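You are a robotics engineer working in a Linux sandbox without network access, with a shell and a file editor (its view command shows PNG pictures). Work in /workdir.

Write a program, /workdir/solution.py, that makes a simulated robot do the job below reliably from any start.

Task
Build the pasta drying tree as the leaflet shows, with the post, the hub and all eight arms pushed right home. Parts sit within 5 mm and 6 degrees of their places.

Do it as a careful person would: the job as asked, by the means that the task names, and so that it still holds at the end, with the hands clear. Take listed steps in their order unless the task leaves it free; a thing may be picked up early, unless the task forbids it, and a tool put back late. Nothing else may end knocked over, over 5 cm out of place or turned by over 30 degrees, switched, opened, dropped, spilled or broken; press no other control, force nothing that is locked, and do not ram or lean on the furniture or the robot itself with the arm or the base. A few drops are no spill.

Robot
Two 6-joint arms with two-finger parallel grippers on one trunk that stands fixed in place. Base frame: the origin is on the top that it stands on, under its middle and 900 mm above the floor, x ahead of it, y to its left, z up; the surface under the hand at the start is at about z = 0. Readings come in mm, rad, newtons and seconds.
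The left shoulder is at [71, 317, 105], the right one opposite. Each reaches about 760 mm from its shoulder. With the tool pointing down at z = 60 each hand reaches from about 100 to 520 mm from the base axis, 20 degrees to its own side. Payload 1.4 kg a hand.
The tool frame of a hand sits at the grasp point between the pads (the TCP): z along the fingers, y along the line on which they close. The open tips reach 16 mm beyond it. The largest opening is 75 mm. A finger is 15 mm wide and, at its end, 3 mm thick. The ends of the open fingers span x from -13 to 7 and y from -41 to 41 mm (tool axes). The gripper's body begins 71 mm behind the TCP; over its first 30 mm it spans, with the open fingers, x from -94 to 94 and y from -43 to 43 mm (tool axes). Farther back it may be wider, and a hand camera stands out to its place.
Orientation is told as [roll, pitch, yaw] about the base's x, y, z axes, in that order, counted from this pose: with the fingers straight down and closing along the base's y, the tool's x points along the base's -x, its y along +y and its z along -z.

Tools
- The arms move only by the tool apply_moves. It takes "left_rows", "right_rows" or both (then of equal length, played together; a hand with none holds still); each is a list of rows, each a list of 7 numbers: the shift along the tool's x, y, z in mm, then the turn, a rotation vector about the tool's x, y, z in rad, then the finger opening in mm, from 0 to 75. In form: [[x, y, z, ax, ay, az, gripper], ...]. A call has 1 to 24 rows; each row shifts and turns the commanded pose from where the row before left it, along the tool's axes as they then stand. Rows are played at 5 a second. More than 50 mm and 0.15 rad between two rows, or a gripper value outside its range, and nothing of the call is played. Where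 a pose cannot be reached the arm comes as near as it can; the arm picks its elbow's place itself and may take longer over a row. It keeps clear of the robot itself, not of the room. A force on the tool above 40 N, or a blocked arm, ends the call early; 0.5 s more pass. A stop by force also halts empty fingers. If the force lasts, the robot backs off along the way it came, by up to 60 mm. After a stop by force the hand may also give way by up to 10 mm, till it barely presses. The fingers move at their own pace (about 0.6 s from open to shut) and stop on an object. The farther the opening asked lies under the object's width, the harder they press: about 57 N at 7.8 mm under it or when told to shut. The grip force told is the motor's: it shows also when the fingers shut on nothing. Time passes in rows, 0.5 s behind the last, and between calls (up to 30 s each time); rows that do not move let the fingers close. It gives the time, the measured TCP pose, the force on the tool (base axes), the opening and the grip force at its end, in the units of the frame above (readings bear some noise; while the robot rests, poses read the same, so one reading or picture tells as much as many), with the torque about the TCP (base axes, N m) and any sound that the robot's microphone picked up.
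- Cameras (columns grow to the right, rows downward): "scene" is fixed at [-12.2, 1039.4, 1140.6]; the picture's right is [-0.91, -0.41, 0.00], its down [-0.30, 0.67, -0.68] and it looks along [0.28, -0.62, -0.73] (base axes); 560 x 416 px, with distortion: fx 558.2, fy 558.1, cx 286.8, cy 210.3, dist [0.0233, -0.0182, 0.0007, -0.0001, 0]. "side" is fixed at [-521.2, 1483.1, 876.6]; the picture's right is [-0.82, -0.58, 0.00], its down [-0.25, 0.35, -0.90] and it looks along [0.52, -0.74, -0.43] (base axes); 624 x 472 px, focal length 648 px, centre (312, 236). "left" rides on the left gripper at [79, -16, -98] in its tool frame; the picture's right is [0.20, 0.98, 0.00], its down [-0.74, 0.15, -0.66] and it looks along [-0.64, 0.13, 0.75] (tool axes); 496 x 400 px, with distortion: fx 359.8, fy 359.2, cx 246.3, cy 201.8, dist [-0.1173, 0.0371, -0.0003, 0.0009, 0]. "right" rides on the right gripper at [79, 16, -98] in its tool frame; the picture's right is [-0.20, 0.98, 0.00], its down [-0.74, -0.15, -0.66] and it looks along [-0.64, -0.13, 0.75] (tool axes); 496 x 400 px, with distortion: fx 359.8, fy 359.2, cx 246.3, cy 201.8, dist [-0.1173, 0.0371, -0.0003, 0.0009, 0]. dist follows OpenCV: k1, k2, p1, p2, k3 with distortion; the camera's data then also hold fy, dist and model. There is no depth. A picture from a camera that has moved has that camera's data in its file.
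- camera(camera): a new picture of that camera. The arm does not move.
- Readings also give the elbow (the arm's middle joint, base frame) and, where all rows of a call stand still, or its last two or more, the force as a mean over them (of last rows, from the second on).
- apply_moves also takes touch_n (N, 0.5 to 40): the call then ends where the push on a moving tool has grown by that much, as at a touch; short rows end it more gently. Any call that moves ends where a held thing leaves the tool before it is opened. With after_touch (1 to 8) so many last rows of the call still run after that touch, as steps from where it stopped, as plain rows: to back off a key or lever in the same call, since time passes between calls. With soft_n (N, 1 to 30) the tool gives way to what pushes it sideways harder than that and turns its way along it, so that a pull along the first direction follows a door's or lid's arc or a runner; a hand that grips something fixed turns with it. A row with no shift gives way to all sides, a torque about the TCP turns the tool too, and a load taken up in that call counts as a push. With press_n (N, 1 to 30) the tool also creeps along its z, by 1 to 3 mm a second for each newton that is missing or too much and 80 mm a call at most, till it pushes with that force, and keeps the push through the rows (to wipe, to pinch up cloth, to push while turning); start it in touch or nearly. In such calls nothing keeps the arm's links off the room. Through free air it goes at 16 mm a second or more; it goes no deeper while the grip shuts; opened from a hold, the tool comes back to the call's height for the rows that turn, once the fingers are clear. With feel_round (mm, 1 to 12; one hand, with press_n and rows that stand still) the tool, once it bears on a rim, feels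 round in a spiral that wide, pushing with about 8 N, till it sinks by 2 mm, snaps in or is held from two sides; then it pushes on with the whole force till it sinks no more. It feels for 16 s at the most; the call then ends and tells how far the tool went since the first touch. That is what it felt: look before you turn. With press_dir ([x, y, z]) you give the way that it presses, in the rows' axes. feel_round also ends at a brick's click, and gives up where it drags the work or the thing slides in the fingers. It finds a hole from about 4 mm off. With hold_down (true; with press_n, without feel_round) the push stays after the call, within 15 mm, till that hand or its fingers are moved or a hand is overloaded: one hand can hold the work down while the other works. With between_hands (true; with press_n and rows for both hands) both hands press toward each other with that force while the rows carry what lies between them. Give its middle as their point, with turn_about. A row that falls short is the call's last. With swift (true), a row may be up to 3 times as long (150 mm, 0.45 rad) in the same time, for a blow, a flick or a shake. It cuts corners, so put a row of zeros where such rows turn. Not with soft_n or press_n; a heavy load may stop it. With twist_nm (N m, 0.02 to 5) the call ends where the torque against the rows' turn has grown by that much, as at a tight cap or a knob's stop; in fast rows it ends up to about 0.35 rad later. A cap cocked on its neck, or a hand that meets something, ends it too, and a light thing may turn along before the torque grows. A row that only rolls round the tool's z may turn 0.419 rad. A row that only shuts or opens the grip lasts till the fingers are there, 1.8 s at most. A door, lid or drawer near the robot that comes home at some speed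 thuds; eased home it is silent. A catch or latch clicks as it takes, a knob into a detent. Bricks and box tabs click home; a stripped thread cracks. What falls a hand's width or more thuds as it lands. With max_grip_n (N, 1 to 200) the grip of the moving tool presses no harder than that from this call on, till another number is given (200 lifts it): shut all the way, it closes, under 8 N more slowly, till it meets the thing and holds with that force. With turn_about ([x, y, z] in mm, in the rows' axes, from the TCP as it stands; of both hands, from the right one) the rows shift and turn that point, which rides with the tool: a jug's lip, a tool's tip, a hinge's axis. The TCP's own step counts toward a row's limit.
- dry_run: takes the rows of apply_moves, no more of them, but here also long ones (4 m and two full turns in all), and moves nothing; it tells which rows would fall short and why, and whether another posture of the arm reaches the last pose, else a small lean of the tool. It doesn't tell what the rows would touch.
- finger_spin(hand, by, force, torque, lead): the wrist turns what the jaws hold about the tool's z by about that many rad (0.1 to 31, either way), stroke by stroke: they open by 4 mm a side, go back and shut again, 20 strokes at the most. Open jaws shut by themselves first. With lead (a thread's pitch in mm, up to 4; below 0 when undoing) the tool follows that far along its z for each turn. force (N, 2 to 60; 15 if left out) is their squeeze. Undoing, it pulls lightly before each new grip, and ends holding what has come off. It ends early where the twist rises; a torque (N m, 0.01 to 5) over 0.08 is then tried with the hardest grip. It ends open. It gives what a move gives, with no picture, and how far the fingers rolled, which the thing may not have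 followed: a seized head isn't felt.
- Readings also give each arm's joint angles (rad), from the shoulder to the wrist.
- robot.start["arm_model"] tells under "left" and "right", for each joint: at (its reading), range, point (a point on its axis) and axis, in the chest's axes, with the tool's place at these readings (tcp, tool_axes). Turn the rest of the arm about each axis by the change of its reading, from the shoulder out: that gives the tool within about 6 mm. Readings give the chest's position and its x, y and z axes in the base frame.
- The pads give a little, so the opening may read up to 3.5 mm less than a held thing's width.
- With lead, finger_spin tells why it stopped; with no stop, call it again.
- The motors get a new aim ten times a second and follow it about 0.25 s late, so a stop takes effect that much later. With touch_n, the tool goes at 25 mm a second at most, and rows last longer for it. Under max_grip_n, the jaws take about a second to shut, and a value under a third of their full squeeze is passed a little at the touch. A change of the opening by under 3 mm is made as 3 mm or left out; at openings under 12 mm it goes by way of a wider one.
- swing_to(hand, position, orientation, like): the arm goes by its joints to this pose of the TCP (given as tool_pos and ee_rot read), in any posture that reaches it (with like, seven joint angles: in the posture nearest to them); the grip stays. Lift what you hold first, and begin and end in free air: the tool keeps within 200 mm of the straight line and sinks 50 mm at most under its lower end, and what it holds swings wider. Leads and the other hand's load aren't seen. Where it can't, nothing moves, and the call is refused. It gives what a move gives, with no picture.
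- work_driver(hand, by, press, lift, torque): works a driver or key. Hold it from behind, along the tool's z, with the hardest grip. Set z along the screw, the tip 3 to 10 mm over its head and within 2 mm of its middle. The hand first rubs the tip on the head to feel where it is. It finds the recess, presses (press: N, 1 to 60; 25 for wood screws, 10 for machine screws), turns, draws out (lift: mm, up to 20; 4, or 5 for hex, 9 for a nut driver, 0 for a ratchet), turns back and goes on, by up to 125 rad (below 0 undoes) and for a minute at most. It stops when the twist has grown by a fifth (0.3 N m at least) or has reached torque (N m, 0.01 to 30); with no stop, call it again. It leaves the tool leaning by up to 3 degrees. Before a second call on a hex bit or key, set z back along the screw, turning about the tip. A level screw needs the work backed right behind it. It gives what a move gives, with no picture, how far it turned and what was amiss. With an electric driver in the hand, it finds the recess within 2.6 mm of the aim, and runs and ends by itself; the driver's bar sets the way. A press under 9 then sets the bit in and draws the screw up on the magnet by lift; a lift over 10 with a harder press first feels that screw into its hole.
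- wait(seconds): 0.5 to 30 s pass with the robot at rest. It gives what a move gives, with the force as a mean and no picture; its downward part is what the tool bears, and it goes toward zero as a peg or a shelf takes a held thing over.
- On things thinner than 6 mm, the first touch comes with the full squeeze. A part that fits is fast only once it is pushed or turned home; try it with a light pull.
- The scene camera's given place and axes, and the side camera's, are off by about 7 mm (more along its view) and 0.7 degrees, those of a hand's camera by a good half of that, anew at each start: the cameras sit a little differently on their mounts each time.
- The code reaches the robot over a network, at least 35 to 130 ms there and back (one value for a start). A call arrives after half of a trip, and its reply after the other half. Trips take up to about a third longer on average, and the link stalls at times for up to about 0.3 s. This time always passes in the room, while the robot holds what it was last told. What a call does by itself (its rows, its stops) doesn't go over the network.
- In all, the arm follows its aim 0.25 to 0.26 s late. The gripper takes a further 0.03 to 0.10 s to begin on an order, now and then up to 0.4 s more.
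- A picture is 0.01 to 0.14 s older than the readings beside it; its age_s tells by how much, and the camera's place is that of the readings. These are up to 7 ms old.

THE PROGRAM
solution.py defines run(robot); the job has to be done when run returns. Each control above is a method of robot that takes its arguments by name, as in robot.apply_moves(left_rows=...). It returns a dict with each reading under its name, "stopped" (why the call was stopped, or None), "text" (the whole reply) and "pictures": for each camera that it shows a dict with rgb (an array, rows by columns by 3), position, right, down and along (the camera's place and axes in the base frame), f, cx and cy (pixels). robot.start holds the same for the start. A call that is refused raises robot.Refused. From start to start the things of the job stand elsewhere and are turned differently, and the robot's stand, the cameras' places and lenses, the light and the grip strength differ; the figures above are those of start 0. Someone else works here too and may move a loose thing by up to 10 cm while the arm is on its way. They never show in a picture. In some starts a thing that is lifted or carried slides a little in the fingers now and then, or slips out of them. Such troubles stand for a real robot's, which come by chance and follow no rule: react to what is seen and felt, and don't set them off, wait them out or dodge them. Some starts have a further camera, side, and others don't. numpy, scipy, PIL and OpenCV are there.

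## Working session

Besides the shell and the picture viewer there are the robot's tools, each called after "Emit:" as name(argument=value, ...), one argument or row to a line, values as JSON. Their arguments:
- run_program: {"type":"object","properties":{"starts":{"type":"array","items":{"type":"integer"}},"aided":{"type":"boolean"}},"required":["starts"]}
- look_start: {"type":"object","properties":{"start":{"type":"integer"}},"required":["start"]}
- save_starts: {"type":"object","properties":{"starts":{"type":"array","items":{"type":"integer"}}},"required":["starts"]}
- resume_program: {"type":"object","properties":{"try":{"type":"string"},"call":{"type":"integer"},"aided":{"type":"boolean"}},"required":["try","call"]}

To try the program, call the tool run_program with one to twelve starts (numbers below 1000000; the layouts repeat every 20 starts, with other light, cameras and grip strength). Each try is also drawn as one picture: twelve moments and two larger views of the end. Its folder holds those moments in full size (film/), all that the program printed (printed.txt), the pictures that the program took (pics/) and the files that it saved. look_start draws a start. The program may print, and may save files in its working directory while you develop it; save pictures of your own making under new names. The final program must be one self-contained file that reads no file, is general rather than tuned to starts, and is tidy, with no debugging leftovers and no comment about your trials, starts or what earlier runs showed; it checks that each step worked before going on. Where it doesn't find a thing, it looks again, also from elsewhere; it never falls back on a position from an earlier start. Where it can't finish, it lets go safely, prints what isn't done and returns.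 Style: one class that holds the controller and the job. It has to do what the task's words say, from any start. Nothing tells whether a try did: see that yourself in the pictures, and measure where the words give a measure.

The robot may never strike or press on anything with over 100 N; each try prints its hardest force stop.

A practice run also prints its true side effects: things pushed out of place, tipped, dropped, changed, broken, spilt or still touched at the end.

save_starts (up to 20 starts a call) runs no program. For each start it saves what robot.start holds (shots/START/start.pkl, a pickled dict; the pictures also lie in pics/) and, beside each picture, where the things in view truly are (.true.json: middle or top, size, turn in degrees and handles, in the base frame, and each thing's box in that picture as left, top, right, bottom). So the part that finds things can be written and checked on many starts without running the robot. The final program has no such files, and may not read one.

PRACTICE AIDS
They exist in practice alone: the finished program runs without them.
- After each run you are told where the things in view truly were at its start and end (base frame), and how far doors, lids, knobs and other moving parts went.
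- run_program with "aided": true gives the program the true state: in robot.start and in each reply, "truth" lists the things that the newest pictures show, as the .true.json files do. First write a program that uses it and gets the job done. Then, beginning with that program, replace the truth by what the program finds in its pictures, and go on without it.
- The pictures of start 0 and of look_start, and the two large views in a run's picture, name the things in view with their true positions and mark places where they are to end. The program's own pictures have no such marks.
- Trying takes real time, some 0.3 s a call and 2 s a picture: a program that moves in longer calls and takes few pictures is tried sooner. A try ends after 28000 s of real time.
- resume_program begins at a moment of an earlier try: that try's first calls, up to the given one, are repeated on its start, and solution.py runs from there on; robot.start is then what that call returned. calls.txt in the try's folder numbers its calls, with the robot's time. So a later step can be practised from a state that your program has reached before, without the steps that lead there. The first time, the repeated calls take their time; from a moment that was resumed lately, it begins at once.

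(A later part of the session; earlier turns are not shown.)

```bash
cd /workdir; wc -l src/*.py; cat src/0_head.py src/1_kin.py
```

```text
  203 src/0_head.py
  181 src/1_kin.py
  442 src/2_vis.py
  244 src/3_move.py
  551 src/4_job.py
 1621 total
"""Builds the pasta drying tree: post into foot, hub onto post, a cross of arms, then four more.

The robot's readings are some degrees off, so one Kalman filter holds the errors of both robot
arms and the poses of all parts, and fits the parts' outlines to every hand-camera picture. One
hand puts a part in while the other hand's camera watches it. The tree's arms are called rods
here. Lengths are in mm, angles in rad.
"""
import re
from types import SimpleNamespace

import cv2
import numpy as np
from numpy import pi, radians
from numpy.linalg import inv, norm
from scipy.optimize import linear_sum_assignment
from scipy.spatial.transform import Rotation

X, Y, Z = np.eye(3)
Rec = type('Rec', (SimpleNamespace,), {'__eq__': object.__eq__})  # a record, equal to itself alone


def pose(R=np.eye(3), p=(0, 0, 0)):
    """4 x 4 transform; like the helpers below it also takes stacks."""
    R, p = np.asarray(R, float), np.asarray(p, float)
    T = np.zeros(np.broadcast_shapes(R.shape[:-2], p.shape[:-1]) + (4, 4))
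    T[..., :3, :3], T[..., :3, 3], T[..., 3, 3] = R, p, 1
    return T


def shift(p):
    return pose(p=p)


def spin(axis, angle):
    """Turn about X, Y or Z."""
    k = int(np.argmax(axis))
    i, j = (k + 1) % 3, (k + 2) % 3
    T = np.zeros(np.shape(angle) + (4, 4))
    T[..., k, k] = T[..., 3, 3] = 1
    T[..., i, i] = T[..., j, j] = np.cos(angle)
    T[..., j, i], T[..., i, j] = np.sin(angle), -np.sin(angle)
    return T


def twist(v):
    """Transform from a shift and a rotation vector."""
    v = np.array(v, float)
    return pose(Rotation.from_rotvec(v[..., 3:]).as_matrix(), v[..., :3])


def untwist(T):
    return np.concatenate([T[..., :3, 3], Rotation.from_matrix(T[..., :3, :3]).as_rotvec()], -1)


def screw(T):
    """Maps a small twist in frame T to the same motion in the base frame."""
    R = T[:3, :3]
    return np.block([[R, np.cross(np.eye(3), T[:3, 3]) @ R], [np.zeros((3, 3)), R]])


def carry(T, points):
    return np.asarray(points, float) @ T[..., :3, :3].swapaxes(-1, -2) + T[..., None, :3, 3]


def unit(v):
    return v / (norm(v, axis=-1, keepdims=True) + 1e-12)


def wrap(angle, period=2 * pi):
    return (angle + period / 2) % period - period / 2


def gather(records, *keys):
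    return [np.concatenate([getattr(record, key) for record in records]) for key in keys]


def beads(a, b, radius):
    """Spheres (x, y, z, radius) strung from a to b."""
    n = int(np.ceil(norm(np.subtract(b, a)) / max(1.1 * radius, 10))) + 1
    return np.c_[np.linspace(a, b, n), np.full(n, radius)]


def carry_balls(T, balls):
    radii = np.broadcast_to(balls[:, 3:], T.shape[:-2] + (len(balls), 1))
    return np.concatenate([carry(T, balls[:, :3]), radii], -1)


def ring(radius, z, n):
    a = np.arange(n) * 2 * pi / n
    return np.c_[radius * np.cos(a), radius * np.sin(a), np.full(n, z)]


def square(half, z):
    return np.array([[half, half, z], [-half, half, z], [-half, -half, z], [half, -half, z]])


def disc(radius, z0, z1, bevel, n=48):
    """Corners of a cylinder with rounded rims."""
    steps = [(bevel, 0), (0.3 * bevel, 0.3 * bevel), (0, bevel)]
    return np.vstack([ring(radius - a, z, n) for a, b in steps for z in (z0 + b, z1 - b)])


def bar(half, z0, z1, bevel):
    """Corners of a square bar with bevelled edges."""
    low = half - bevel
    return np.vstack([square(1, z + s * dz) * [a, b, 1] for z, s in ((z0, 1), (z1, -1))
                      for a, b, dz in ((low, low, 0), (half, low, bevel), (low, half, bevel))])


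def bar_grips(depth, alongs):
    """Tool poses on a bar that lies with its x up."""
    along, pitch, flip = np.reshape(np.meshgrid(alongs, np.arange(-45, 46, 7.5), (0, pi)), (3, -1))
    return shift(depth * X + np.outer(along, Z)) @ spin(Y, -pi / 2 - radians(pitch)) @ spin(Z, flip)


def knob_grips():
    heading, pitch = radians(np.reshape(np.meshgrid(np.arange(0, 45, 7.5), (45, 50, 55, 60)), (2, -1)))
    return shift(53 * Z) @ spin(Z, heading) @ spin(Y, pi - pitch)


DOWN = spin(Y, pi)

# The kit. Each part goes into its seat along its own -z, by its depth, with the point lead ahead.
# It is sighted hover out of its seat, and under its push the hand and the tree yield by give.
BOARD = 8.0
FOOT_HEIGHT = 26.0
SHOULDER, TENON = 110.0, 20.0
HUB_RADIUS, HUB_HEIGHT, HOLE_LEVEL, HOLE_DEPTH = 40.0, 34.0, 18.4, 22.0
KNOB_LEVEL = 51.0
ROD_HALF = 85.0
DROOP = radians(2.8)  # of a rod that rests in its hole
HOLE_FRAMES = (spin(Z, np.arange(8) * pi / 4) @ shift([HUB_RADIUS, 0, HOLE_LEVEL])
               @ spin(Y, radians(82)))
RACK_RAILS = np.vstack([beads([-6, -30, z], [-6, 30, z], 9.5) for z in (-55, 55)])  # about a rod
KIT = {
    'foot': Rec(solids=[('wood', disc(80, 0, FOOT_HEIGHT, 2, 96))],
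                holes=[(shift(FOOT_HEIGHT * Z), square(8.3, -0.6))],
                hull=[(80, 0, FOOT_HEIGHT)], balls=np.c_[ring(66, 13, 24), np.full(24, 14)], lead=0),
    'post': Rec(solids=[('wood', bar(12, -SHOULDER, SHOULDER, 1.1)),
                        ('wood', bar(8.2, SHOULDER, SHOULDER + TENON, 0.8)),
                        ('wood', bar(8.2, -SHOULDER - TENON, -SHOULDER, 0.8))],
                holes=[], hull=[(15, -130, 130)], balls=beads(-117 * Z, 117 * Z, 15),
                grips=bar_grips(6.5, (-30, -15, 0, 15, 30)), width=24, opening=55,
                lead=-SHOULDER - TENON, depth=TENON, hover=95, give=4),
    'hub': Rec(solids=[('wood', disc(HUB_RADIUS, 0, HUB_HEIGHT, 2.2)),
                       ('red', np.vstack([ring(11, 42, 32), disc(15, 44, 60, 2.8, 32)])),
                       ('mask', disc(11, HUB_HEIGHT, 43, 0, 12))],
               holes=[(T, ring(6.25, -1.8, 16)) for T in HOLE_FRAMES] + [(DOWN, square(8.3, -0.6))],
               hull=[(HUB_RADIUS, 0, HUB_HEIGHT), (15, HUB_HEIGHT, 60)],
               balls=np.c_[ring(24, 17, 8), np.full(8, 19)],
               grips=knob_grips(), width=30, opening=55, lead=0, depth=TENON, hover=42, give=4),
    'rod': Rec(solids=[('wood', disc(6, -ROD_HALF, ROD_HALF, 1.5, 24))],
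               holes=[], hull=[(6, -ROD_HALF, ROD_HALF)], balls=beads(-80 * Z, 80 * Z, 7),
               grips=bar_grips(5, (-12, 0, 12, 24, 36)), width=12, opening=42,
               lead=-ROD_HALF, depth=HOLE_DEPTH, hover=44, give=7),
}

# The robot.
WORKPLACE = np.array([365, 195, BOARD])  # where both hands reach and see all round the tree
JOINTS = [0, 1, 3, 4, 5, 6]
AXES = [Z, Y, Y, Y, Z, X]
LEVERS = np.array([400, 450, 350, 240, 170, 110.0])  # mm of hand travel per rad
MASSES = [(1, 1.24, [132, 0, 0]), (2, 0.85, [126, 0, 0]), (3, 0.46, [52, 0, 30]),
          (4, 0.35, [25, 0, 0]), (6, 0.65, [-38, 0, -85])]  # frame, kg, centre
# Sections of a finger: x from, x to, inner and outer face (from the opening), z.
FINGER = [(-5.6, 6.5, 0.2, 3.0, 16), (-28.8, 6.8, 0.8, 7.6, -11.2), (-62, 7, 3.3, 23.5, -50),
          (-80, 8, 3.3, 26, -71)]
# Spread of an arm's errors. Per joint: offset, give per N m, play under gravity, play by the
# way it last moved, and a rest that changes with posture. Then base, camera mount, edge bias.
ARM_ERRORS = np.r_[radians([1.2, 1.2, 1.2, 2.2, 2.2, 2.2]),
                   radians([0.05, 0.08, 0.08, 0.2, 0.35, 0.6]), radians([0.15] * 6),
                   radians([0.05] * 6), radians([0.05, 0.05, 0.05, 0.12, 0.12, 0.12]),
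                   [8] * 3, radians([0.6] * 3), 2.6, 2.6, 4.2, radians([0.25] * 3), 0.2]
USUAL_ERRORS = np.r_[np.zeros(6), radians([0, 0.04, 0.04, 0.45, 0.75, 0.3]),
                     radians([0, 0, 0, 0.1, 0.15, 0.05]), radians([-0.09, -0.04, 0, 0, 0, -0.02]),
                     np.zeros(19)]
DRIFT, BASE, MOUNT, BIAS = np.arange(24, 30), np.arange(30, 36), np.arange(36, 42), 42


class TreeBuilder:
    """The controller and the job."""

    def __init__(self, robot):
        self.robot = robot
        self.rng = np.random.default_rng(0)
        self.size = 0
        self.left, self.right = self.arms = [self.make_arm(name) for name in ('left', 'right')]
        kinds = ['foot', 'post', 'hub'] + ['rod'] * 8
        self.parts = [Rec(kind=kind, slots=self.reserve(6), T=None, parent=None, last=None, absent=0)
                      for kind in kinds]
        self.foot, self.post, self.hub, *self.rods = self.parts
        self.places, self.job, self.shunned = self.make_places(), None, []
        self.cov = np.zeros((self.size, self.size))
        for arm in self.arms:
            self.cov[arm.slots, arm.slots] = ARM_ERRORS ** 2
        self.bench = np.array([[0, -250], [470, 620.0]])  # corners of the area free of clutter
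        self.note(robot.start)

    def reserve(self, n):
        """Indices of n new entries in the filter's state."""
        self.size += n
        return np.arange(self.size - n, self.size)

    # ---------------------------------------------------------------- kinematics

    def make_arm(self, name):
        """Link lengths, joint limits and collision spheres from the robot's own arm model."""
        start = self.robot.start
        model = {key: np.array(value) for key, value in start['arm_model'][name].items()}
        chest = pose(np.array(start['chest axes']).T, start['chest position'])
        point = carry(chest, model['point'][JOINTS])
        axis = unit(model['axis'][JOINTS] @ chest[:3, :3].T)
        tool = chest @ twist(untwist(pose(model['tool_axes'].T, model['tcp'])))
        wrist = point[5] + axis[5] * ((point[4] - point[5]) @ axis[5])
        lengths = [norm((point[1] - point[0])[:2]), norm(point[2] - point[1]),
                   norm(point[3] - point[2]), norm(wrist - point[3]), 0]
        flange = spin(Y, pi / 2) @ shift((tool[:3, 3] - wrist) @ tool[:3, :3])
        links = [shift([*point[0][:2], point[1][2]])] + [shift(d * X) for d in lengths] + [flange]
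        arm = Rec(name=name, kind='hand', links=links, slots=self.reserve(len(ARM_ERRORS)),
                  errors=USUAL_ERRORS.copy(), way=np.zeros(6), trim=np.zeros(6), grip=75.0, held=None,
                  barred=[])
        q = self.solve(arm, tool)
        frames = self.chain(arm, q)
        sign = np.sign([frames[k][:3, :3] @ AXES[k] @ axis[k] for k in range(6)])
        arm.limits = np.sort(q + sign * (model['range'][JOINTS].T - model['at'][JOINTS]), 0)
        arm.limits[0, 2] = radians(8)  # the elbow stays bent one way
        upper, fore, hand = lengths[1:4]
        knee = [14, 0, 58]
        arm.balls = [beads([0, 0, -85], [15, 0, 0], 45), beads(40 * X, upper * X, 38),
                     np.vstack([beads(0 * X, knee, 42), beads(knee, fore * X, 34)]),
                     np.vstack([beads(-12 * Y, 12 * Y, 36), beads(35 * X, hand * X, 36),
                                beads([hand, 0, 45], [hand, 0, 62], 37)])]
        reading = self.reading(start, name)
        arm.lens = inv(reading) @ self.camera_pose(start['pictures'][name])
        arm.q = arm.goal = arm.sent = self.solve(arm, reading)
        return arm

    @staticmethod
    def reading(reply, name):
        turn = Rotation.from_euler('xyz', reply[name + '_ee_rot']).as_matrix()
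        return pose(turn, reply[name + '_tool_pos']) @ DOWN

    @staticmethod
    def camera_pose(picture):
        axes = np.array([picture['right'], picture['down'], picture['along']]).T
        return twist(untwist(pose(axes, picture['position'])))

    @staticmethod
    def chain(arm, q, T=np.eye(4)):
        """Frames of the six links and the tool of a flawless arm."""
        frames = []
        for k in range(6):
            T = T @ arm.links[k] @ spin(AXES[k], q[..., k])
            frames.append(T)
        return frames + [T @ arm.links[6]]

    @staticmethod
    def solve(arm, T):
        """Joint angles of a flawless arm; out of reach, the elbow comes out straight."""
        wrist = T @ inv(arm.links[6])
        x, y, z = np.moveaxis(wrist[..., :3, 3] - arm.links[0][:3, 3], -1, 0)
        azimuth = np.arctan2(y, x)
        R = spin(Z, -azimuth) @ wrist
        yaw, pitch = np.arcsin(R[..., 1, 0].clip(-1, 1)), np.arctan2(-R[..., 2, 0], R[..., 0, 0])
        offset, upper, fore, hand = (link[0, 3] for link in arm.links[1:5])
        r, z = np.hypot(x, y) - offset - hand * np.cos(pitch), z + hand * np.sin(pitch)
        bend = np.arccos(np.clip((r * r + z * z - upper ** 2 - fore ** 2) / (2 * upper * fore), -1, 1))
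        lift = -np.arctan2(z, r) - np.arctan2(fore * np.sin(bend), upper + fore * np.cos(bend))
        R = spin(Z, -yaw) @ spin(Y, -pitch) @ R
        roll = np.arctan2(R[..., 2, 1], R[..., 1, 1])
        return np.stack([azimuth, lift, bend, pitch - lift - bend, yaw, roll], -1)

    @staticmethod
    def torques(frames, point, force):
        """Joint torques (N m) from a force at a point."""
        return np.stack([(np.cross(point - F[..., :3, 3], force) * (F[..., :3, :3] @ a)).sum(-1)
                         for F, a in zip(frames, AXES)], -1) / 1000

    def error_terms(self, arm, q):
        """What the five kinds of joint error are multiplied by."""
        frames = self.chain(arm, q)
        torque = sum(
            self.torques(frames, carry(frames[k], [centre])[..., 0, :], -9.81 * mass * Z)
            * (np.arange(6) <= k) for k, mass, centre in MASSES)
        return np.stack(np.broadcast_arrays(1.0, torque, np.tanh(torque / 0.05), arm.way, 1.0), -2)

    def joint_errors(self, arm, q):
        return (self.error_terms(arm, q) * arm.errors[:30].reshape(5, 6)).sum(-2)

    @staticmethod
    def base(arm):
        return arm.links[0] @ twist(arm.errors[BASE]) @ inv(arm.links[0])

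    def frames(self, arm, q):
        """Where the links and the tool truly are at the reading q."""
        return self.chain(arm, q + self.joint_errors(arm, q), self.base(arm))

    def aim(self, arm, T):
        """The reading at which the tool truly is at T."""
        q = self.solve(arm, inv(self.base(arm)) @ T)
        return q - self.joint_errors(arm, q - self.joint_errors(arm, q))

    @staticmethod
    def slack(arm, q):
        """Room left: in half degrees to the nearest joint limit, and in mm to full stretch.
        The wrist also keeps ahead of the base's axis."""
        lengths = [link[0, 3] for link in arm.links[1:5]]
        ahead = lengths[0] + np.cos(np.cumsum(q[..., 1:4], -1)) @ lengths[1:]
        stretch = (lengths[1] + lengths[2]) * (1 - np.cos(q[..., 2] / 2)) - 1.3
        angle = np.minimum(q - arm.limits[0], arm.limits[1] - q).min(-1)
        return np.minimum.reduce([2 * np.degrees(angle), stretch, 0.4 * (ahead - 30)])

    # ---------------------------------------------------------------- the filter

    def where(self, thing):
        """Pose of a hand or a part. A part's T is relative to the hand or part that bears it."""
        if thing is None:
            return np.eye(4)
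        if thing.kind == 'hand':
            return self.frames(thing, thing.q)[6]
        return self.where(thing.parent) @ thing.T

    def eye(self, arm):
        return self.where(arm) @ self.mount(arm)

    @staticmethod
    def mount(arm):
        return arm.lens @ twist(arm.errors[MOUNT])

    def motion(self, thing):
        """How a hand or part moves with each entry of the state (6 x size)."""
        if thing is not None and thing.kind != 'hand':
            G = self.motion(thing.parent)
            G[:, thing.slots] += screw(self.where(thing))
            return G
        G = np.zeros((6, self.size))
        if thing is not None:
            joints = np.array([screw(F)[:, 3:] @ a for F, a in zip(self.frames(thing, thing.q), AXES)])
            G[:, thing.slots[:30]] = np.tile(joints.T, 5) * self.error_terms(thing, thing.q).ravel()
            G[:, thing.slots[BASE]] = screw(thing.links[0])
        return G

    def nudge(self, step):
        for arm in self.arms:
            arm.errors = arm.errors + step[arm.slots]
        for part in self.known():
            part.T = part.T @ twist(step[part.slots])

    def known(self):
        return [part for part in self.parts if part.T is not None]

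    def put(self, part, parent, T, mm, degrees):
        """Starts a part afresh at T on its parent, with this spread along and about its axes."""
        part.parent, part.T = parent, T
        self.cov[part.slots] = self.cov[:, part.slots] = 0
        self.loosen(part, mm, degrees)

    def attach(self, part, parent, turn=np.eye(4)):
        """Lets another hand or part bear a part. A turn renames the axes of a symmetric part."""
        T = self.where(part) @ turn
        A = np.eye(self.size)
        A[part.slots] = inv(screw(T)) @ (self.motion(part) - self.motion(parent))
        self.cov = A @ self.cov @ A.T
        part.parent, part.T = parent, inv(self.where(parent)) @ T

    def loosen(self, part, mm, degrees, about=np.eye(4)):
        """Allows for the part having moved, along and about the axes of a frame on it."""
        spread = screw(about) * np.r_[np.ones(3) * mm, np.ones(3) * radians(degrees)]
        self.cov[np.ix_(part.slots, part.slots)] += spread @ spread.T

    def note(self, reply):
        """Takes in new readings. An arm that has moved forgets its posture-bound error."""
        self.reply = reply
        for arm in self.arms:
            q = self.solve(arm, self.reading(reply, arm.name))
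            keep = np.exp(-norm(q - arm.q) / 0.8)
            slots = arm.slots[DRIFT]
            self.cov[slots] *= keep
            self.cov[:, slots] *= keep
            self.cov[slots, slots] += (1 - keep ** 2) * ARM_ERRORS[DRIFT] ** 2
            arm.errors[DRIFT] *= keep
            arm.way = np.clip(arm.way + (q - arm.q) / radians(0.15), -1, 1)
            arm.q, arm.width = q, reply[arm.name + '_gripper_width']
```

```bash
cd /workdir; sed -n 1,420p src/2_vis.py
```

```text
    # ---------------------------------------------------------------- vision

    @staticmethod
    def shot(arm, picture):
        image = picture['rgb'].astype(np.float32)
        return Rec(arm=arm, image=image, holes=True, size=np.array(image.shape[1::-1]), f=picture['f'],
                   focal=np.array([picture['f'], picture.get('fy', picture['f'])]),
                   centre=np.array([picture['cx'], picture['cy']]),
                   dist=picture.get('dist', np.zeros(5)))

    @staticmethod
    def pixels(shot, points):
        """Pixels of points in the camera's frame."""
        x, y = np.moveaxis(points[..., :2] / np.maximum(points[..., 2:], 1), -1, 0)
        k1, k2, p1, p2, k3 = shot.dist
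        r = np.minimum(x * x + y * y, 1.5)
        gain = 1 + r * (k1 + r * (k2 + r * k3))
        return shot.centre + shot.focal * np.stack([x * gain + 2 * p1 * x * y + p2 * (r + 2 * x * x),
                                                    y * gain + 2 * p2 * x * y + p1 * (r + 2 * y * y)], -1)

    @staticmethod
    def colours(shot, pixels):
        u, v = np.moveaxis(pixels.astype(np.float32), -1, 0)
        return cv2.remap(shot.image, u.copy(), v.copy(), cv2.INTER_LINEAR, borderMode=cv2.BORDER_REPLICATE)

    @staticmethod
    def likeness(kind, colours):
        """A measure that is higher on that kind of surface than around it."""
        red, green, blue = np.moveaxis(colours, -1, 0)
        if kind == 'wood':
            return 3 * (red - (green + blue) / 2) / (red + green + blue + 60)
        if kind == 'red':
            return 3 * (red - green) / (red + green + blue + 60)
        return -0.5 * np.log(colours.max(-1) + 30)

    @staticmethod
    def finger_solids(width):
        """Three convex pieces for each finger, and the gripper's body."""
        solids = [np.array([[x, side * (width / 2 + y), z] for x0, x1, y0, y1, z in FINGER[k:k + 2]
                            for x, y in ((x0, y0), (x1, y0), (x1, y1), (x0, (y0 + y1) / 2 - 1.4))])
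                  for side in (-1, 1) for k in range(3)]
        return solids + [np.vstack([square(1, z) * [54, 66, 1] - 40 * X for z in (-66, -90)])]

    @staticmethod
    def hull(points):
        """The outline of a convex solid in the camera's frame, as far as it is in front."""
        front, back = points[points[:, 2] >= 15], points[points[:, 2] < 15]
        if len(front) < 3:
            return None
        if len(back):
            a, b = (side[::1 + len(side) // 40] for side in (front, back))
            ways = b[:, None] - a
            front = np.vstack([front, *(a + ways * (15 - a[:, 2:]) / ways[..., 2:])])
        flat = (1000 * front[:, :2] / front[:, 2:]).astype(np.float32)
        return front[cv2.convexHull(flat, returnPoints=False)[:, 0]]

    @staticmethod
    def beyond(outline, points):
        """How far (rad) points are seen outside an outline."""
        sides = unit(np.cross(np.roll(outline, -1, 0), outline))
        return (unit(points) @ sides.T).max(1)

    @staticmethod
    def trace(outline, step):
        """Points along an outline, evenly spaced as seen, and the outline's direction there."""
        ahead = np.roll(outline, -1, 0)
        lengths = norm(unit(ahead) - unit(outline), axis=1)
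        ends = np.cumsum(lengths)
        at = np.arange(step / 2, ends[-1], step)
        k = np.searchsorted(ends, at)
        t = 1 - (ends[k] - at) / lengths[k]
        a, b = norm(outline[k], axis=1), norm(ahead[k], axis=1)
        t = t * a / (t * a + (1 - t) * b)
        return outline[k] + t[:, None] * (ahead - outline)[k], unit(ahead - outline)[k]

    def outlines(self, shot):
        """Outlines of the own fingers and of all parts and their holes, in the camera's frame."""
        arm = shot.arm
        view, found = inv(self.eye(arm)), []
        for k, solid in enumerate(self.finger_solids(arm.width)):
            kind = 'finger' if k in (0, 1, 3, 4) else 'mask'
            found.append((arm, kind, self.hull(carry(inv(self.mount(arm)), solid))))
        for part in self.known():
            T = view @ self.where(part)
            for kind, solid in KIT[part.kind].solids:
                behind = kind == 'red' and inv(T)[2, 3] < HOLE_LEVEL
                found.append((part, 'mask' if behind else kind, self.hull(carry(T, solid))))
            for face, rim in KIT[part.kind].holes:
                face = T @ face
                if shot.holes and face[2, 3] > 40 and unit(face[:3, 3]) @ face[:3, 2] < -0.4:
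                    found.append((part, 'hole', self.hull(carry(face, rim))))
        return [Rec(owner=owner, kind=kind, line=line) for owner, kind, line in found
                if line is not None and len(line) > 2]

    @staticmethod
    def screened(eye, points, balls):
        """Which points are hidden from the eye by spheres."""
        points, centres = points - eye, balls[:, :3] - eye
        ahead = unit(points) @ centres.T
        along = np.clip(ahead, 0, norm(points, axis=1)[:, None])
        return ((centres ** 2).sum(1) + along ** 2 - 2 * along * ahead < (balls[:, 3] + 1) ** 2).any(1)

    def in_view(self, shot, points):
        """Which points lie in the picture and not behind a robot arm."""
        pixels = self.pixels(shot, points)
        seen = (points[:, 2] > 20) & (pixels > 4).all(1) & (pixels < shot.size - 5).all(1)
        arm, other = shot.arm, self.other(shot.arm)
        balls = np.vstack(self.balls(arm, arm.q)[:2] + self.balls(other, other.q, other.width))
        seen[seen] = ~self.screened(0, points[seen], carry_balls(inv(self.eye(arm)), balls))
        return seen

    def edges(self, shot, things):
        """Visible edge points of these things, each with how the state shifts it in the picture
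        (flow) and across its edge (J)."""
        arm, outlines = shot.arm, self.outlines(shot)
        eye, eye_motion, edges = self.eye(arm), self.motion(arm), []
        eye_motion[:, arm.slots[MOUNT]] = screw(eye)
        for shape in outlines:
            if shape.kind == 'mask' or shape.owner not in things:
                continue
            points, ways = self.trace(shape.line, (2.5 if shape.kind == 'hole' else 4) / shot.f)
            seen = self.in_view(shot, points)
            for other in outlines:
                if other is not shape and seen.any() and self.may_hide(other, shape):
                    margin = 5 if other.owner is arm and shape.owner is not arm else 2.5
                    seen[seen] = self.beyond(other.line, points[seen]) > margin / shot.f
            if not seen.any():
                continue
            points, ways = points[seen], ways[seen]
            pixels = self.pixels(shot, points)
            slopes = np.stack([(self.pixels(shot, points + 0.01 * a) - pixels) / 0.01 for a in (X, Y, Z)], -1)
            normals = unit(np.einsum('nij,nj->ni', slopes, ways))[:, ::-1] * [1, -1]
            push, levers = slopes @ eye[:3, :3].T, carry(eye, points)[:, None]
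            flow = np.dstack([push, np.cross(levers, push)]) @ (self.motion(shape.owner) - eye_motion)
            J, bias = np.einsum('ni,nij->nj', normals, flow), shape.kind in ('wood', 'red')
            J[:, arm.slots[BIAS]] = bias
            noise = np.hypot(0.3, (0.4 if shape.kind == 'hole' else 0.12) * shot.f / points[:, 2])
            edges.append(Rec(owner=shape.owner, kind=shape.kind, normals=normals, flow=flow, J=J,
                             noise=noise, pixels=pixels + normals * bias * arm.errors[BIAS]))
        return edges

    @staticmethod
    def may_hide(other, shape):
        """Whether an edge is of no use where it overlaps this other outline."""
        if other.kind == 'hole':
            return False
        if shape.kind == 'finger':
            return other.owner is shape.owner
        if shape.kind in ('hole', 'red'):
            under = other.owner.kind == 'foot' or other.owner.kind == 'post' and shape.owner.parent
            return other.owner is not shape.owner and not under
        return True

    def profiles(self, shot, edge, reach):
        """Colours across an edge at half-pixel steps, and how like an edge each step is."""
        steps = np.arange(-2 * reach - 5, 2 * reach + 6) / 2
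        across = edge.pixels[:, None] + steps[:, None] * edge.normals[:, None]
        aside = (edge.normals[:, ::-1] * [1, -1])[:, None]
        colours = sum(self.colours(shot, across + k * aside) for k in (-1, 0, 1)) / 3
        like = self.likeness(edge.kind, colours)
        return colours, like[:, 3:-7] - like[:, 7:-3]

    def locate_edge(self, shot, edge, reach):
        """Sets how far out each point's edge is in the picture, and whether there is one."""
        colours, response = self.profiles(shot, edge, reach)
        steps = np.arange(-2 * reach, 2 * reach + 1) / 2
        best = (response * np.exp(-0.5 * (steps / reach) ** 2)).argmax(1)
        rows = np.arange(len(best))
        window = colours[rows[:, None], best[:, None] + np.arange(11)]
        inner, outer = window[:, :2].mean(1), window[:, -2:].mean(1)
        change = inner - outer
        share = np.einsum('nkc,nc->nk', window[:, 2:-2] - outer[:, None], change)
        share /= (change ** 2).sum(1)[:, None] + 1e-6
        edge.offset = steps[best] - 1.75 + 0.5 * share.clip(-0.1, 1.1).sum(1)
        found = (response[rows, best] > 0.09) & (norm(change, axis=1) > 22)
        edge.found = found & (sum(np.roll(found, k) for k in range(-3, 4)) >= 6)
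        edge.wooden = (self.likeness('wood', colours[:, [0, -1]]) > 0.16).all(1)
        middle = colours[:, 2 * reach + 1:2 * reach + 10]
        edge.pale = np.where(edge.found, (edge.offset < 0) & (outer.sum(1) > inner.sum(1)),
                             norm(middle[:, 4:] - middle[:, :-4], axis=-1).max(1) > 22)

    def lock_on(self, shot, edges):
        """The likeliest change of state that lays uncertain edges on those of the picture.
        It is sought by random draws, on the picture blurred less and less."""
        J, flow, pixels, normals = gather(edges, 'J', 'flow', 'pixels', 'normals')
        values, vectors = np.linalg.eigh(self.cov)
        root = vectors * np.sqrt(values.clip(0))
        ways = root @ np.linalg.svd(J @ root, full_matrices=False)[2][:8].T
        spread, mean, scatter = norm(J @ ways, axis=1).max(), np.zeros(ways.shape[1]), 1.4
        if spread < 2:
            return np.zeros(self.size)
        kinds, layer = np.unique([edge.kind for edge in edges for _ in edge.J], return_inverse=True)
        few = slice(None, None, 1 + len(J) // 400)
        moves, pixels, normals, layer = (a[few] for a in (flow @ ways, pixels, normals, layer))
        likes = [self.likeness(kind, shot.image) for kind in kinds]
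        for blur in np.geomspace(max(spread / 2.5, 1.5), 1.2, int(3 + np.log2(spread))):
            down, right = np.gradient([cv2.GaussianBlur(like, (0, 0), blur) for like in likes], axis=(1, 2))
            draws = mean + np.dot(self.rng.normal(size=(1500, len(mean))), scatter)
            draws[0] = mean
            u, v = np.rint(pixels + np.tensordot(draws, moves, (1, 2))).clip(0, shot.size - 1).astype(int).T
            at = layer[:, None], v, u
            response = -2.5 * blur * (right[at] * normals[:, :1] + down[at] * normals[:, 1:])
            score = few.step * response.clip(0, 0.25).sum(0) - 0.15 * (draws ** 2).sum(1)
            elite = draws[np.argsort(-score)[:30]]
            mean, scatter = elite[0], np.linalg.cholesky(np.cov(elite.T) + 1e-4 * np.eye(len(mean))).T
        return ways @ mean

    def align(self, shot, things, search):
        """Moves the state until the things' edges match. Gives the edges, the new covariance
        and the surprise: the square of how many spreads the state had to move."""
        total, cov, surprise = np.zeros(self.size), self.cov, 0
        edges = self.edges(shot, things)
        if search and edges:
            total = self.lock_on(shot, edges)
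            self.nudge(total)
        for reach in (9, 6, 4, 3, 3):
            edges = self.edges(shot, things)
            if not edges:
                break
            for edge in edges:
                self.locate_edge(shot, edge, reach)
            J, offset, noise = gather(edges, 'J', 'offset', 'noise')
            trust = np.concatenate([edge.found / (3 + edge.found.sum() / 25) for edge in edges])
            member = np.repeat(np.eye(len(edges)), [len(edge.J) for edge in edges], 0)
            step = np.zeros(self.size)
            for width in np.geomspace(reach / 2, max(0.7, reach / 6), 3):
                weight = trust / (noise * (1 + ((offset - J @ step) / np.hypot(width, noise)) ** 2)) ** 2
                # Each outline may also seem a third of a pixel too fat or thin as a whole.
                shared = member * weight[:, None]
                gain = J.T * weight - (J.T @ shared / (shared.sum(0) + 9)) @ shared.T
                info = gain @ J
                cov = np.linalg.solve(np.eye(self.size) + self.cov @ info, self.cov)
                step = cov @ (gain @ offset + info @ total) - total
            self.nudge(step)
            total += step
            surprise = total @ gain @ (offset - J @ step)
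        return edges, (cov + cov.T) / 2, surprise

    def snapshot(self):
        return self.cov.copy(), [arm.errors for arm in self.arms], [part.T for part in self.parts]

    def restore(self, snapshot):
        self.cov = snapshot[0].copy()
        for arm, errors in zip(self.arms, snapshot[1]):
            arm.errors = errors
        for part, T in zip(self.parts, snapshot[2]):
            part.T = T

    def fit(self, shot, things, search=True, strict=False):
        """Updates the filter from a picture. Gives the things that it confirms and refutes."""
        before, things, refuted = self.snapshot(), list(things), []
        while True:
            edges, cov, shot.surprise = self.align(shot, things, search)
            support = np.array([self.support(thing, edges, strict) for thing in things])
            bad = support < (0.8 if strict else 0.55)
            if not bad.any() and shot.surprise < 80:
                self.cov = cov
                return [thing for thing, share in zip(things, support) if share > 0], refuted
            if not bad.any() or (support > 0.8).sum() < 2:  # the fit as a whole is in doubt
                bad = np.arange(len(things)) == np.nan_to_num(support, nan=2).argmin()
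            refuted += [thing for thing, out in zip(things, bad) if out]
            things = [thing for thing in things if thing not in refuted]
            self.restore(before)

    @staticmethod
    def support(thing, edges, strict):
        """The share of a thing's outline that is there, leaving out wood seen against wood or
        paled by glare. A bar's sides fit anywhere along it, so its ends count apart."""
        hits, counts = np.zeros(2), np.zeros(2)
        for edge in (edge for edge in edges if edge.owner is thing):
            hit = edge.found & (abs(edge.offset) < 0.8 + edge.noise)
            counted = hit | ~(edge.wooden | edge.pale & (not strict)) & (edge.kind == 'wood')
            end = abs(edge.J[:, thing.slots[2]]) > 0.25 if thing.kind in ('post', 'rod') else hit
            hits += hit.sum(), (edge.found & (abs(edge.offset) < 2.5) & end).sum()
            counts += counted.sum(), (counted & end).sum()
        if counts[0] < (30 if strict else 12):
            return np.nan
        if hits[1] < 2 and (strict or counts[1] > 5):
            return 0
        return hits[0] / counts[0]

    def best_pose(self, shot, part, poses):
        """Of poses with the same outline, takes the one whose holes the picture shows best."""
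        scores = []
        for part.T in poses:
            rims = [self.profiles(shot, edge, 2)[1].max(1).clip(0, 0.25)
                    for edge in self.edges(shot, [part]) if edge.kind == 'hole']
            scores.append(np.concatenate(rims + [np.zeros(10)]).mean())
        part.T = poses[np.argmax(scores)]
        return max(scores) - min(scores)

    def top_view(self, shot, level, kind):
        """The picture laid flat at a height, 2 mm a cell: +1 on that kind of surface, -1 on
        its ground, 0 where it is hidden or shows a known part. Also gives the place of cell (0, 0)."""
        grid = np.stack(np.broadcast_arrays(np.arange(40, 700, 2.0), np.arange(-560, 900, 2.0)[:, None],
                                            level), -1)
        points = carry(inv(self.eye(shot.arm)), grid)
        coarse = points[1::3, 1::3]
        free = self.in_view(shot, coarse.reshape(-1, 3)).reshape(coarse.shape[:2])
        free = np.pad(np.kron(free, np.ones((3, 3), bool)), (0, 2))[:len(grid), :grid.shape[1]]
        for shape in self.outlines(shot):
            if shape.kind != 'hole':
                free[free] = self.beyond(shape.line, points[free]) > 3 / shot.f
        colours = self.colours(shot, self.pixels(shot, points))
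        like = self.likeness(kind, colours)
        if kind == 'wood':
            green = -self.likeness('red', colours)
            flat = free * (np.clip(10 * like - 0.5, 0, 1) - np.clip(15 * green - 0.6, 0, 1))
        else:
            flat = free * np.clip(10 * like - 5.5, -1, 1)
        x, y, w, h = cv2.boundingRect(free.astype(np.uint8))
        return flat[y:y + max(h, 1), x:x + max(w, 1)].astype(np.float32), grid[y, x]

    def spot_round(self, shot, level, kind, radius):
        """The best guess, if any, for the middle of a disc at this height."""
        flat, corner = self.top_view(shot, level, kind)
        r = 2 * np.hypot(*np.mgrid[-60:61, -60:61]) / radius
        core, rim = (cv2.filter2D(flat, -1, mask / mask.sum(), borderType=cv2.BORDER_CONSTANT)
                     for mask in (r < 0.9, (r > 1.1) & (r < 1.1 + 16 / radius)))
        score = (core - rim) * (core > 0.55) * (rim < -0.35)
        row, column = np.unravel_index(score.argmax(), score.shape)
        return [corner + [2 * column, 2 * row, 0]] if score.max() > 0 else []

    def spot_bars(self, shot, level, length, width):
        """Guesses for the poses of bars that lie at this height, best first."""
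        flat, corner = self.top_view(shot, level, 'wood')
        size, middle = int(np.hypot(*flat.shape)) + 60, (np.array(flat.shape[::-1]) - 1) / 2
        guesses = []
        for yaw in np.arange(0, pi, radians(2.5)):
            back = 1.0 * spin(Z, yaw)[:2, :3]
            back[:, 2] = middle - back[:, :2].sum(1) * size / 2
            turned = cv2.warpAffine(flat, back, (size, size), flags=cv2.INTER_LINEAR | cv2.WARP_INVERSE_MAP)
            strip, tip = cv2.blur(turned, (length // 4 * 2 - 1, 3)), cv2.blur(turned, (5, 3))
            aside, ahead = int(0.4 * width + 2), length // 4 + 3
            flanks = -np.maximum(np.roll(strip, aside, 0), np.roll(strip, -aside, 0))
            ends = sum(np.roll(tip, k * (ahead - 7), 1) - np.roll(tip, k * ahead, 1) for k in (-1, 1))
            score = (np.minimum(strip, flanks) + 0.1 * ends) * (ends > 1) * (flanks > 0.3) * (strip > 0.45)
            for row, column in np.argwhere((score > 0) & (score == cv2.dilate(score, np.ones((15, 41))))):
                centre = corner + np.r_[2 * back @ [column, row, 1], 0]
                guesses.append((score[row, column], shift(centre) @ spin(Z, yaw) @ spin(Y, pi / 2)))
        best = []
        for _, T in sorted(guesses, key=lambda guess: -guess[0]):
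            if all(norm(carry(inv(other), [T[:3, 3]])[0] / [99, 20, length / 2]) > 1 for other in best):
                best.append(T)
        return best

    def discover(self, shot):
        """Searches a picture for the parts whose place isn't known."""
        for kind in KIT:
            missing = [part for part in self.parts if part.kind == kind and part.T is None]
            if not missing:
                continue
            if kind == 'foot':
                guesses = [shift(p - 20 * Z) for p in self.spot_round(shot, BOARD + 20, 'wood', 80)]
            elif kind == 'hub':
                guesses = [shift(p - KNOB_LEVEL * Z)
                           for p in self.spot_round(shot, BOARD + KNOB_LEVEL, 'red', 15)]
            else:
                guesses = self.spot_bars(shot, BOARD + 12, *((260, 24) if kind == 'post' else (170, 12)))
            for T in guesses:
                if missing and self.adopt(shot, missing[0], T):
                    missing.pop(0)

    def adopt(self, shot, part, T):
        """Tries a guess for a part that lies loose, and keeps it if the picture bears it out."""
        before = self.snapshot()
        height, tilt = (0.5, 0.15) if part.kind == 'foot' else (6, 2)
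        self.put(part, None, T, 0, 0)
        self.loosen(part, [25, 25, height], [tilt, tilt, 8], about=pose(T[:3, :3].T))
        shot.holes = False
        good = part in self.fit(shot, [part], search=False, strict=True)[0]
        shot.holes = True
        if good and part.kind in ('foot', 'hub'):
            period = pi / 2 if part.kind == 'foot' else pi / 4
            good = self.best_pose(shot, part, part.T @ spin(Z, np.arange(-8, 8) / 16 * period)) > 0.03
            good = good and part in self.fit(shot, [part], search=False)[0]
        if not good:
            self.restore(before)
        return good

    def root(self, part):
        """The lowest part of those that are joined with this one."""
        return self.root(part.parent) if part.parent in self.parts else part

    def family(self, root):
        return [part for part in self.known() if self.root(part) is root]

    def shake(self, part, mm):
        """Allows for a part having slid in the fingers, on the board or in its seat."""
        if part.parent in self.arms:
            scale, frame = ([1, 0.05, 1], [0.15, 1.2, 0.15]), inv(part.T)
        elif part.parent is None:
            scale, frame = ([1, 1, 0.02], [0.02, 0.02, 0.5]), pose(self.where(part)[:3, :3].T)
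        else:
            scale, frame = ([0.05, 0.05, 1], [0.25, 0.25, 0.4]), shift(KIT[part.kind].lead * Z)
        self.loosen(part, *mm * np.array(scale), frame)

    def forget(self, part):
        part.last, part.T, part.parent, part.absent = self.where(part)[:3, 3], None, None, 0

    def snap(self, arm):
        return self.shot(arm, self.robot.camera(camera=arm.name)['pictures'][arm.name])

    def refit(self, shot, root, refuted, seen):
        """Seeks refuted parts close by, with those they are joined to. Gives the parts it confirms."""
        family, before = self.family(root), self.snapshot()
        sizes = (5, 12) if root.parent or len(family) > 1 else (6,)
        if len(family) > 1 and not any(part in seen for part in family):
            sizes += (45,)  # the whole tree may have been moved
        for mm in sizes:
            for part in family:
                self.shake(part, mm if part is root else min(mm, 12) / (1 if part in refuted and mm < 45 else 5))
            found = self.fit(shot, family)[0]
            if any(part in found for part in refuted) and (mm < 45 or len(found) > 1):
                return found
            self.restore(before)
        return []

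    def look(self, arm):
        """Takes a picture, updates all that it shows, and gives the parts that it confirms.
```

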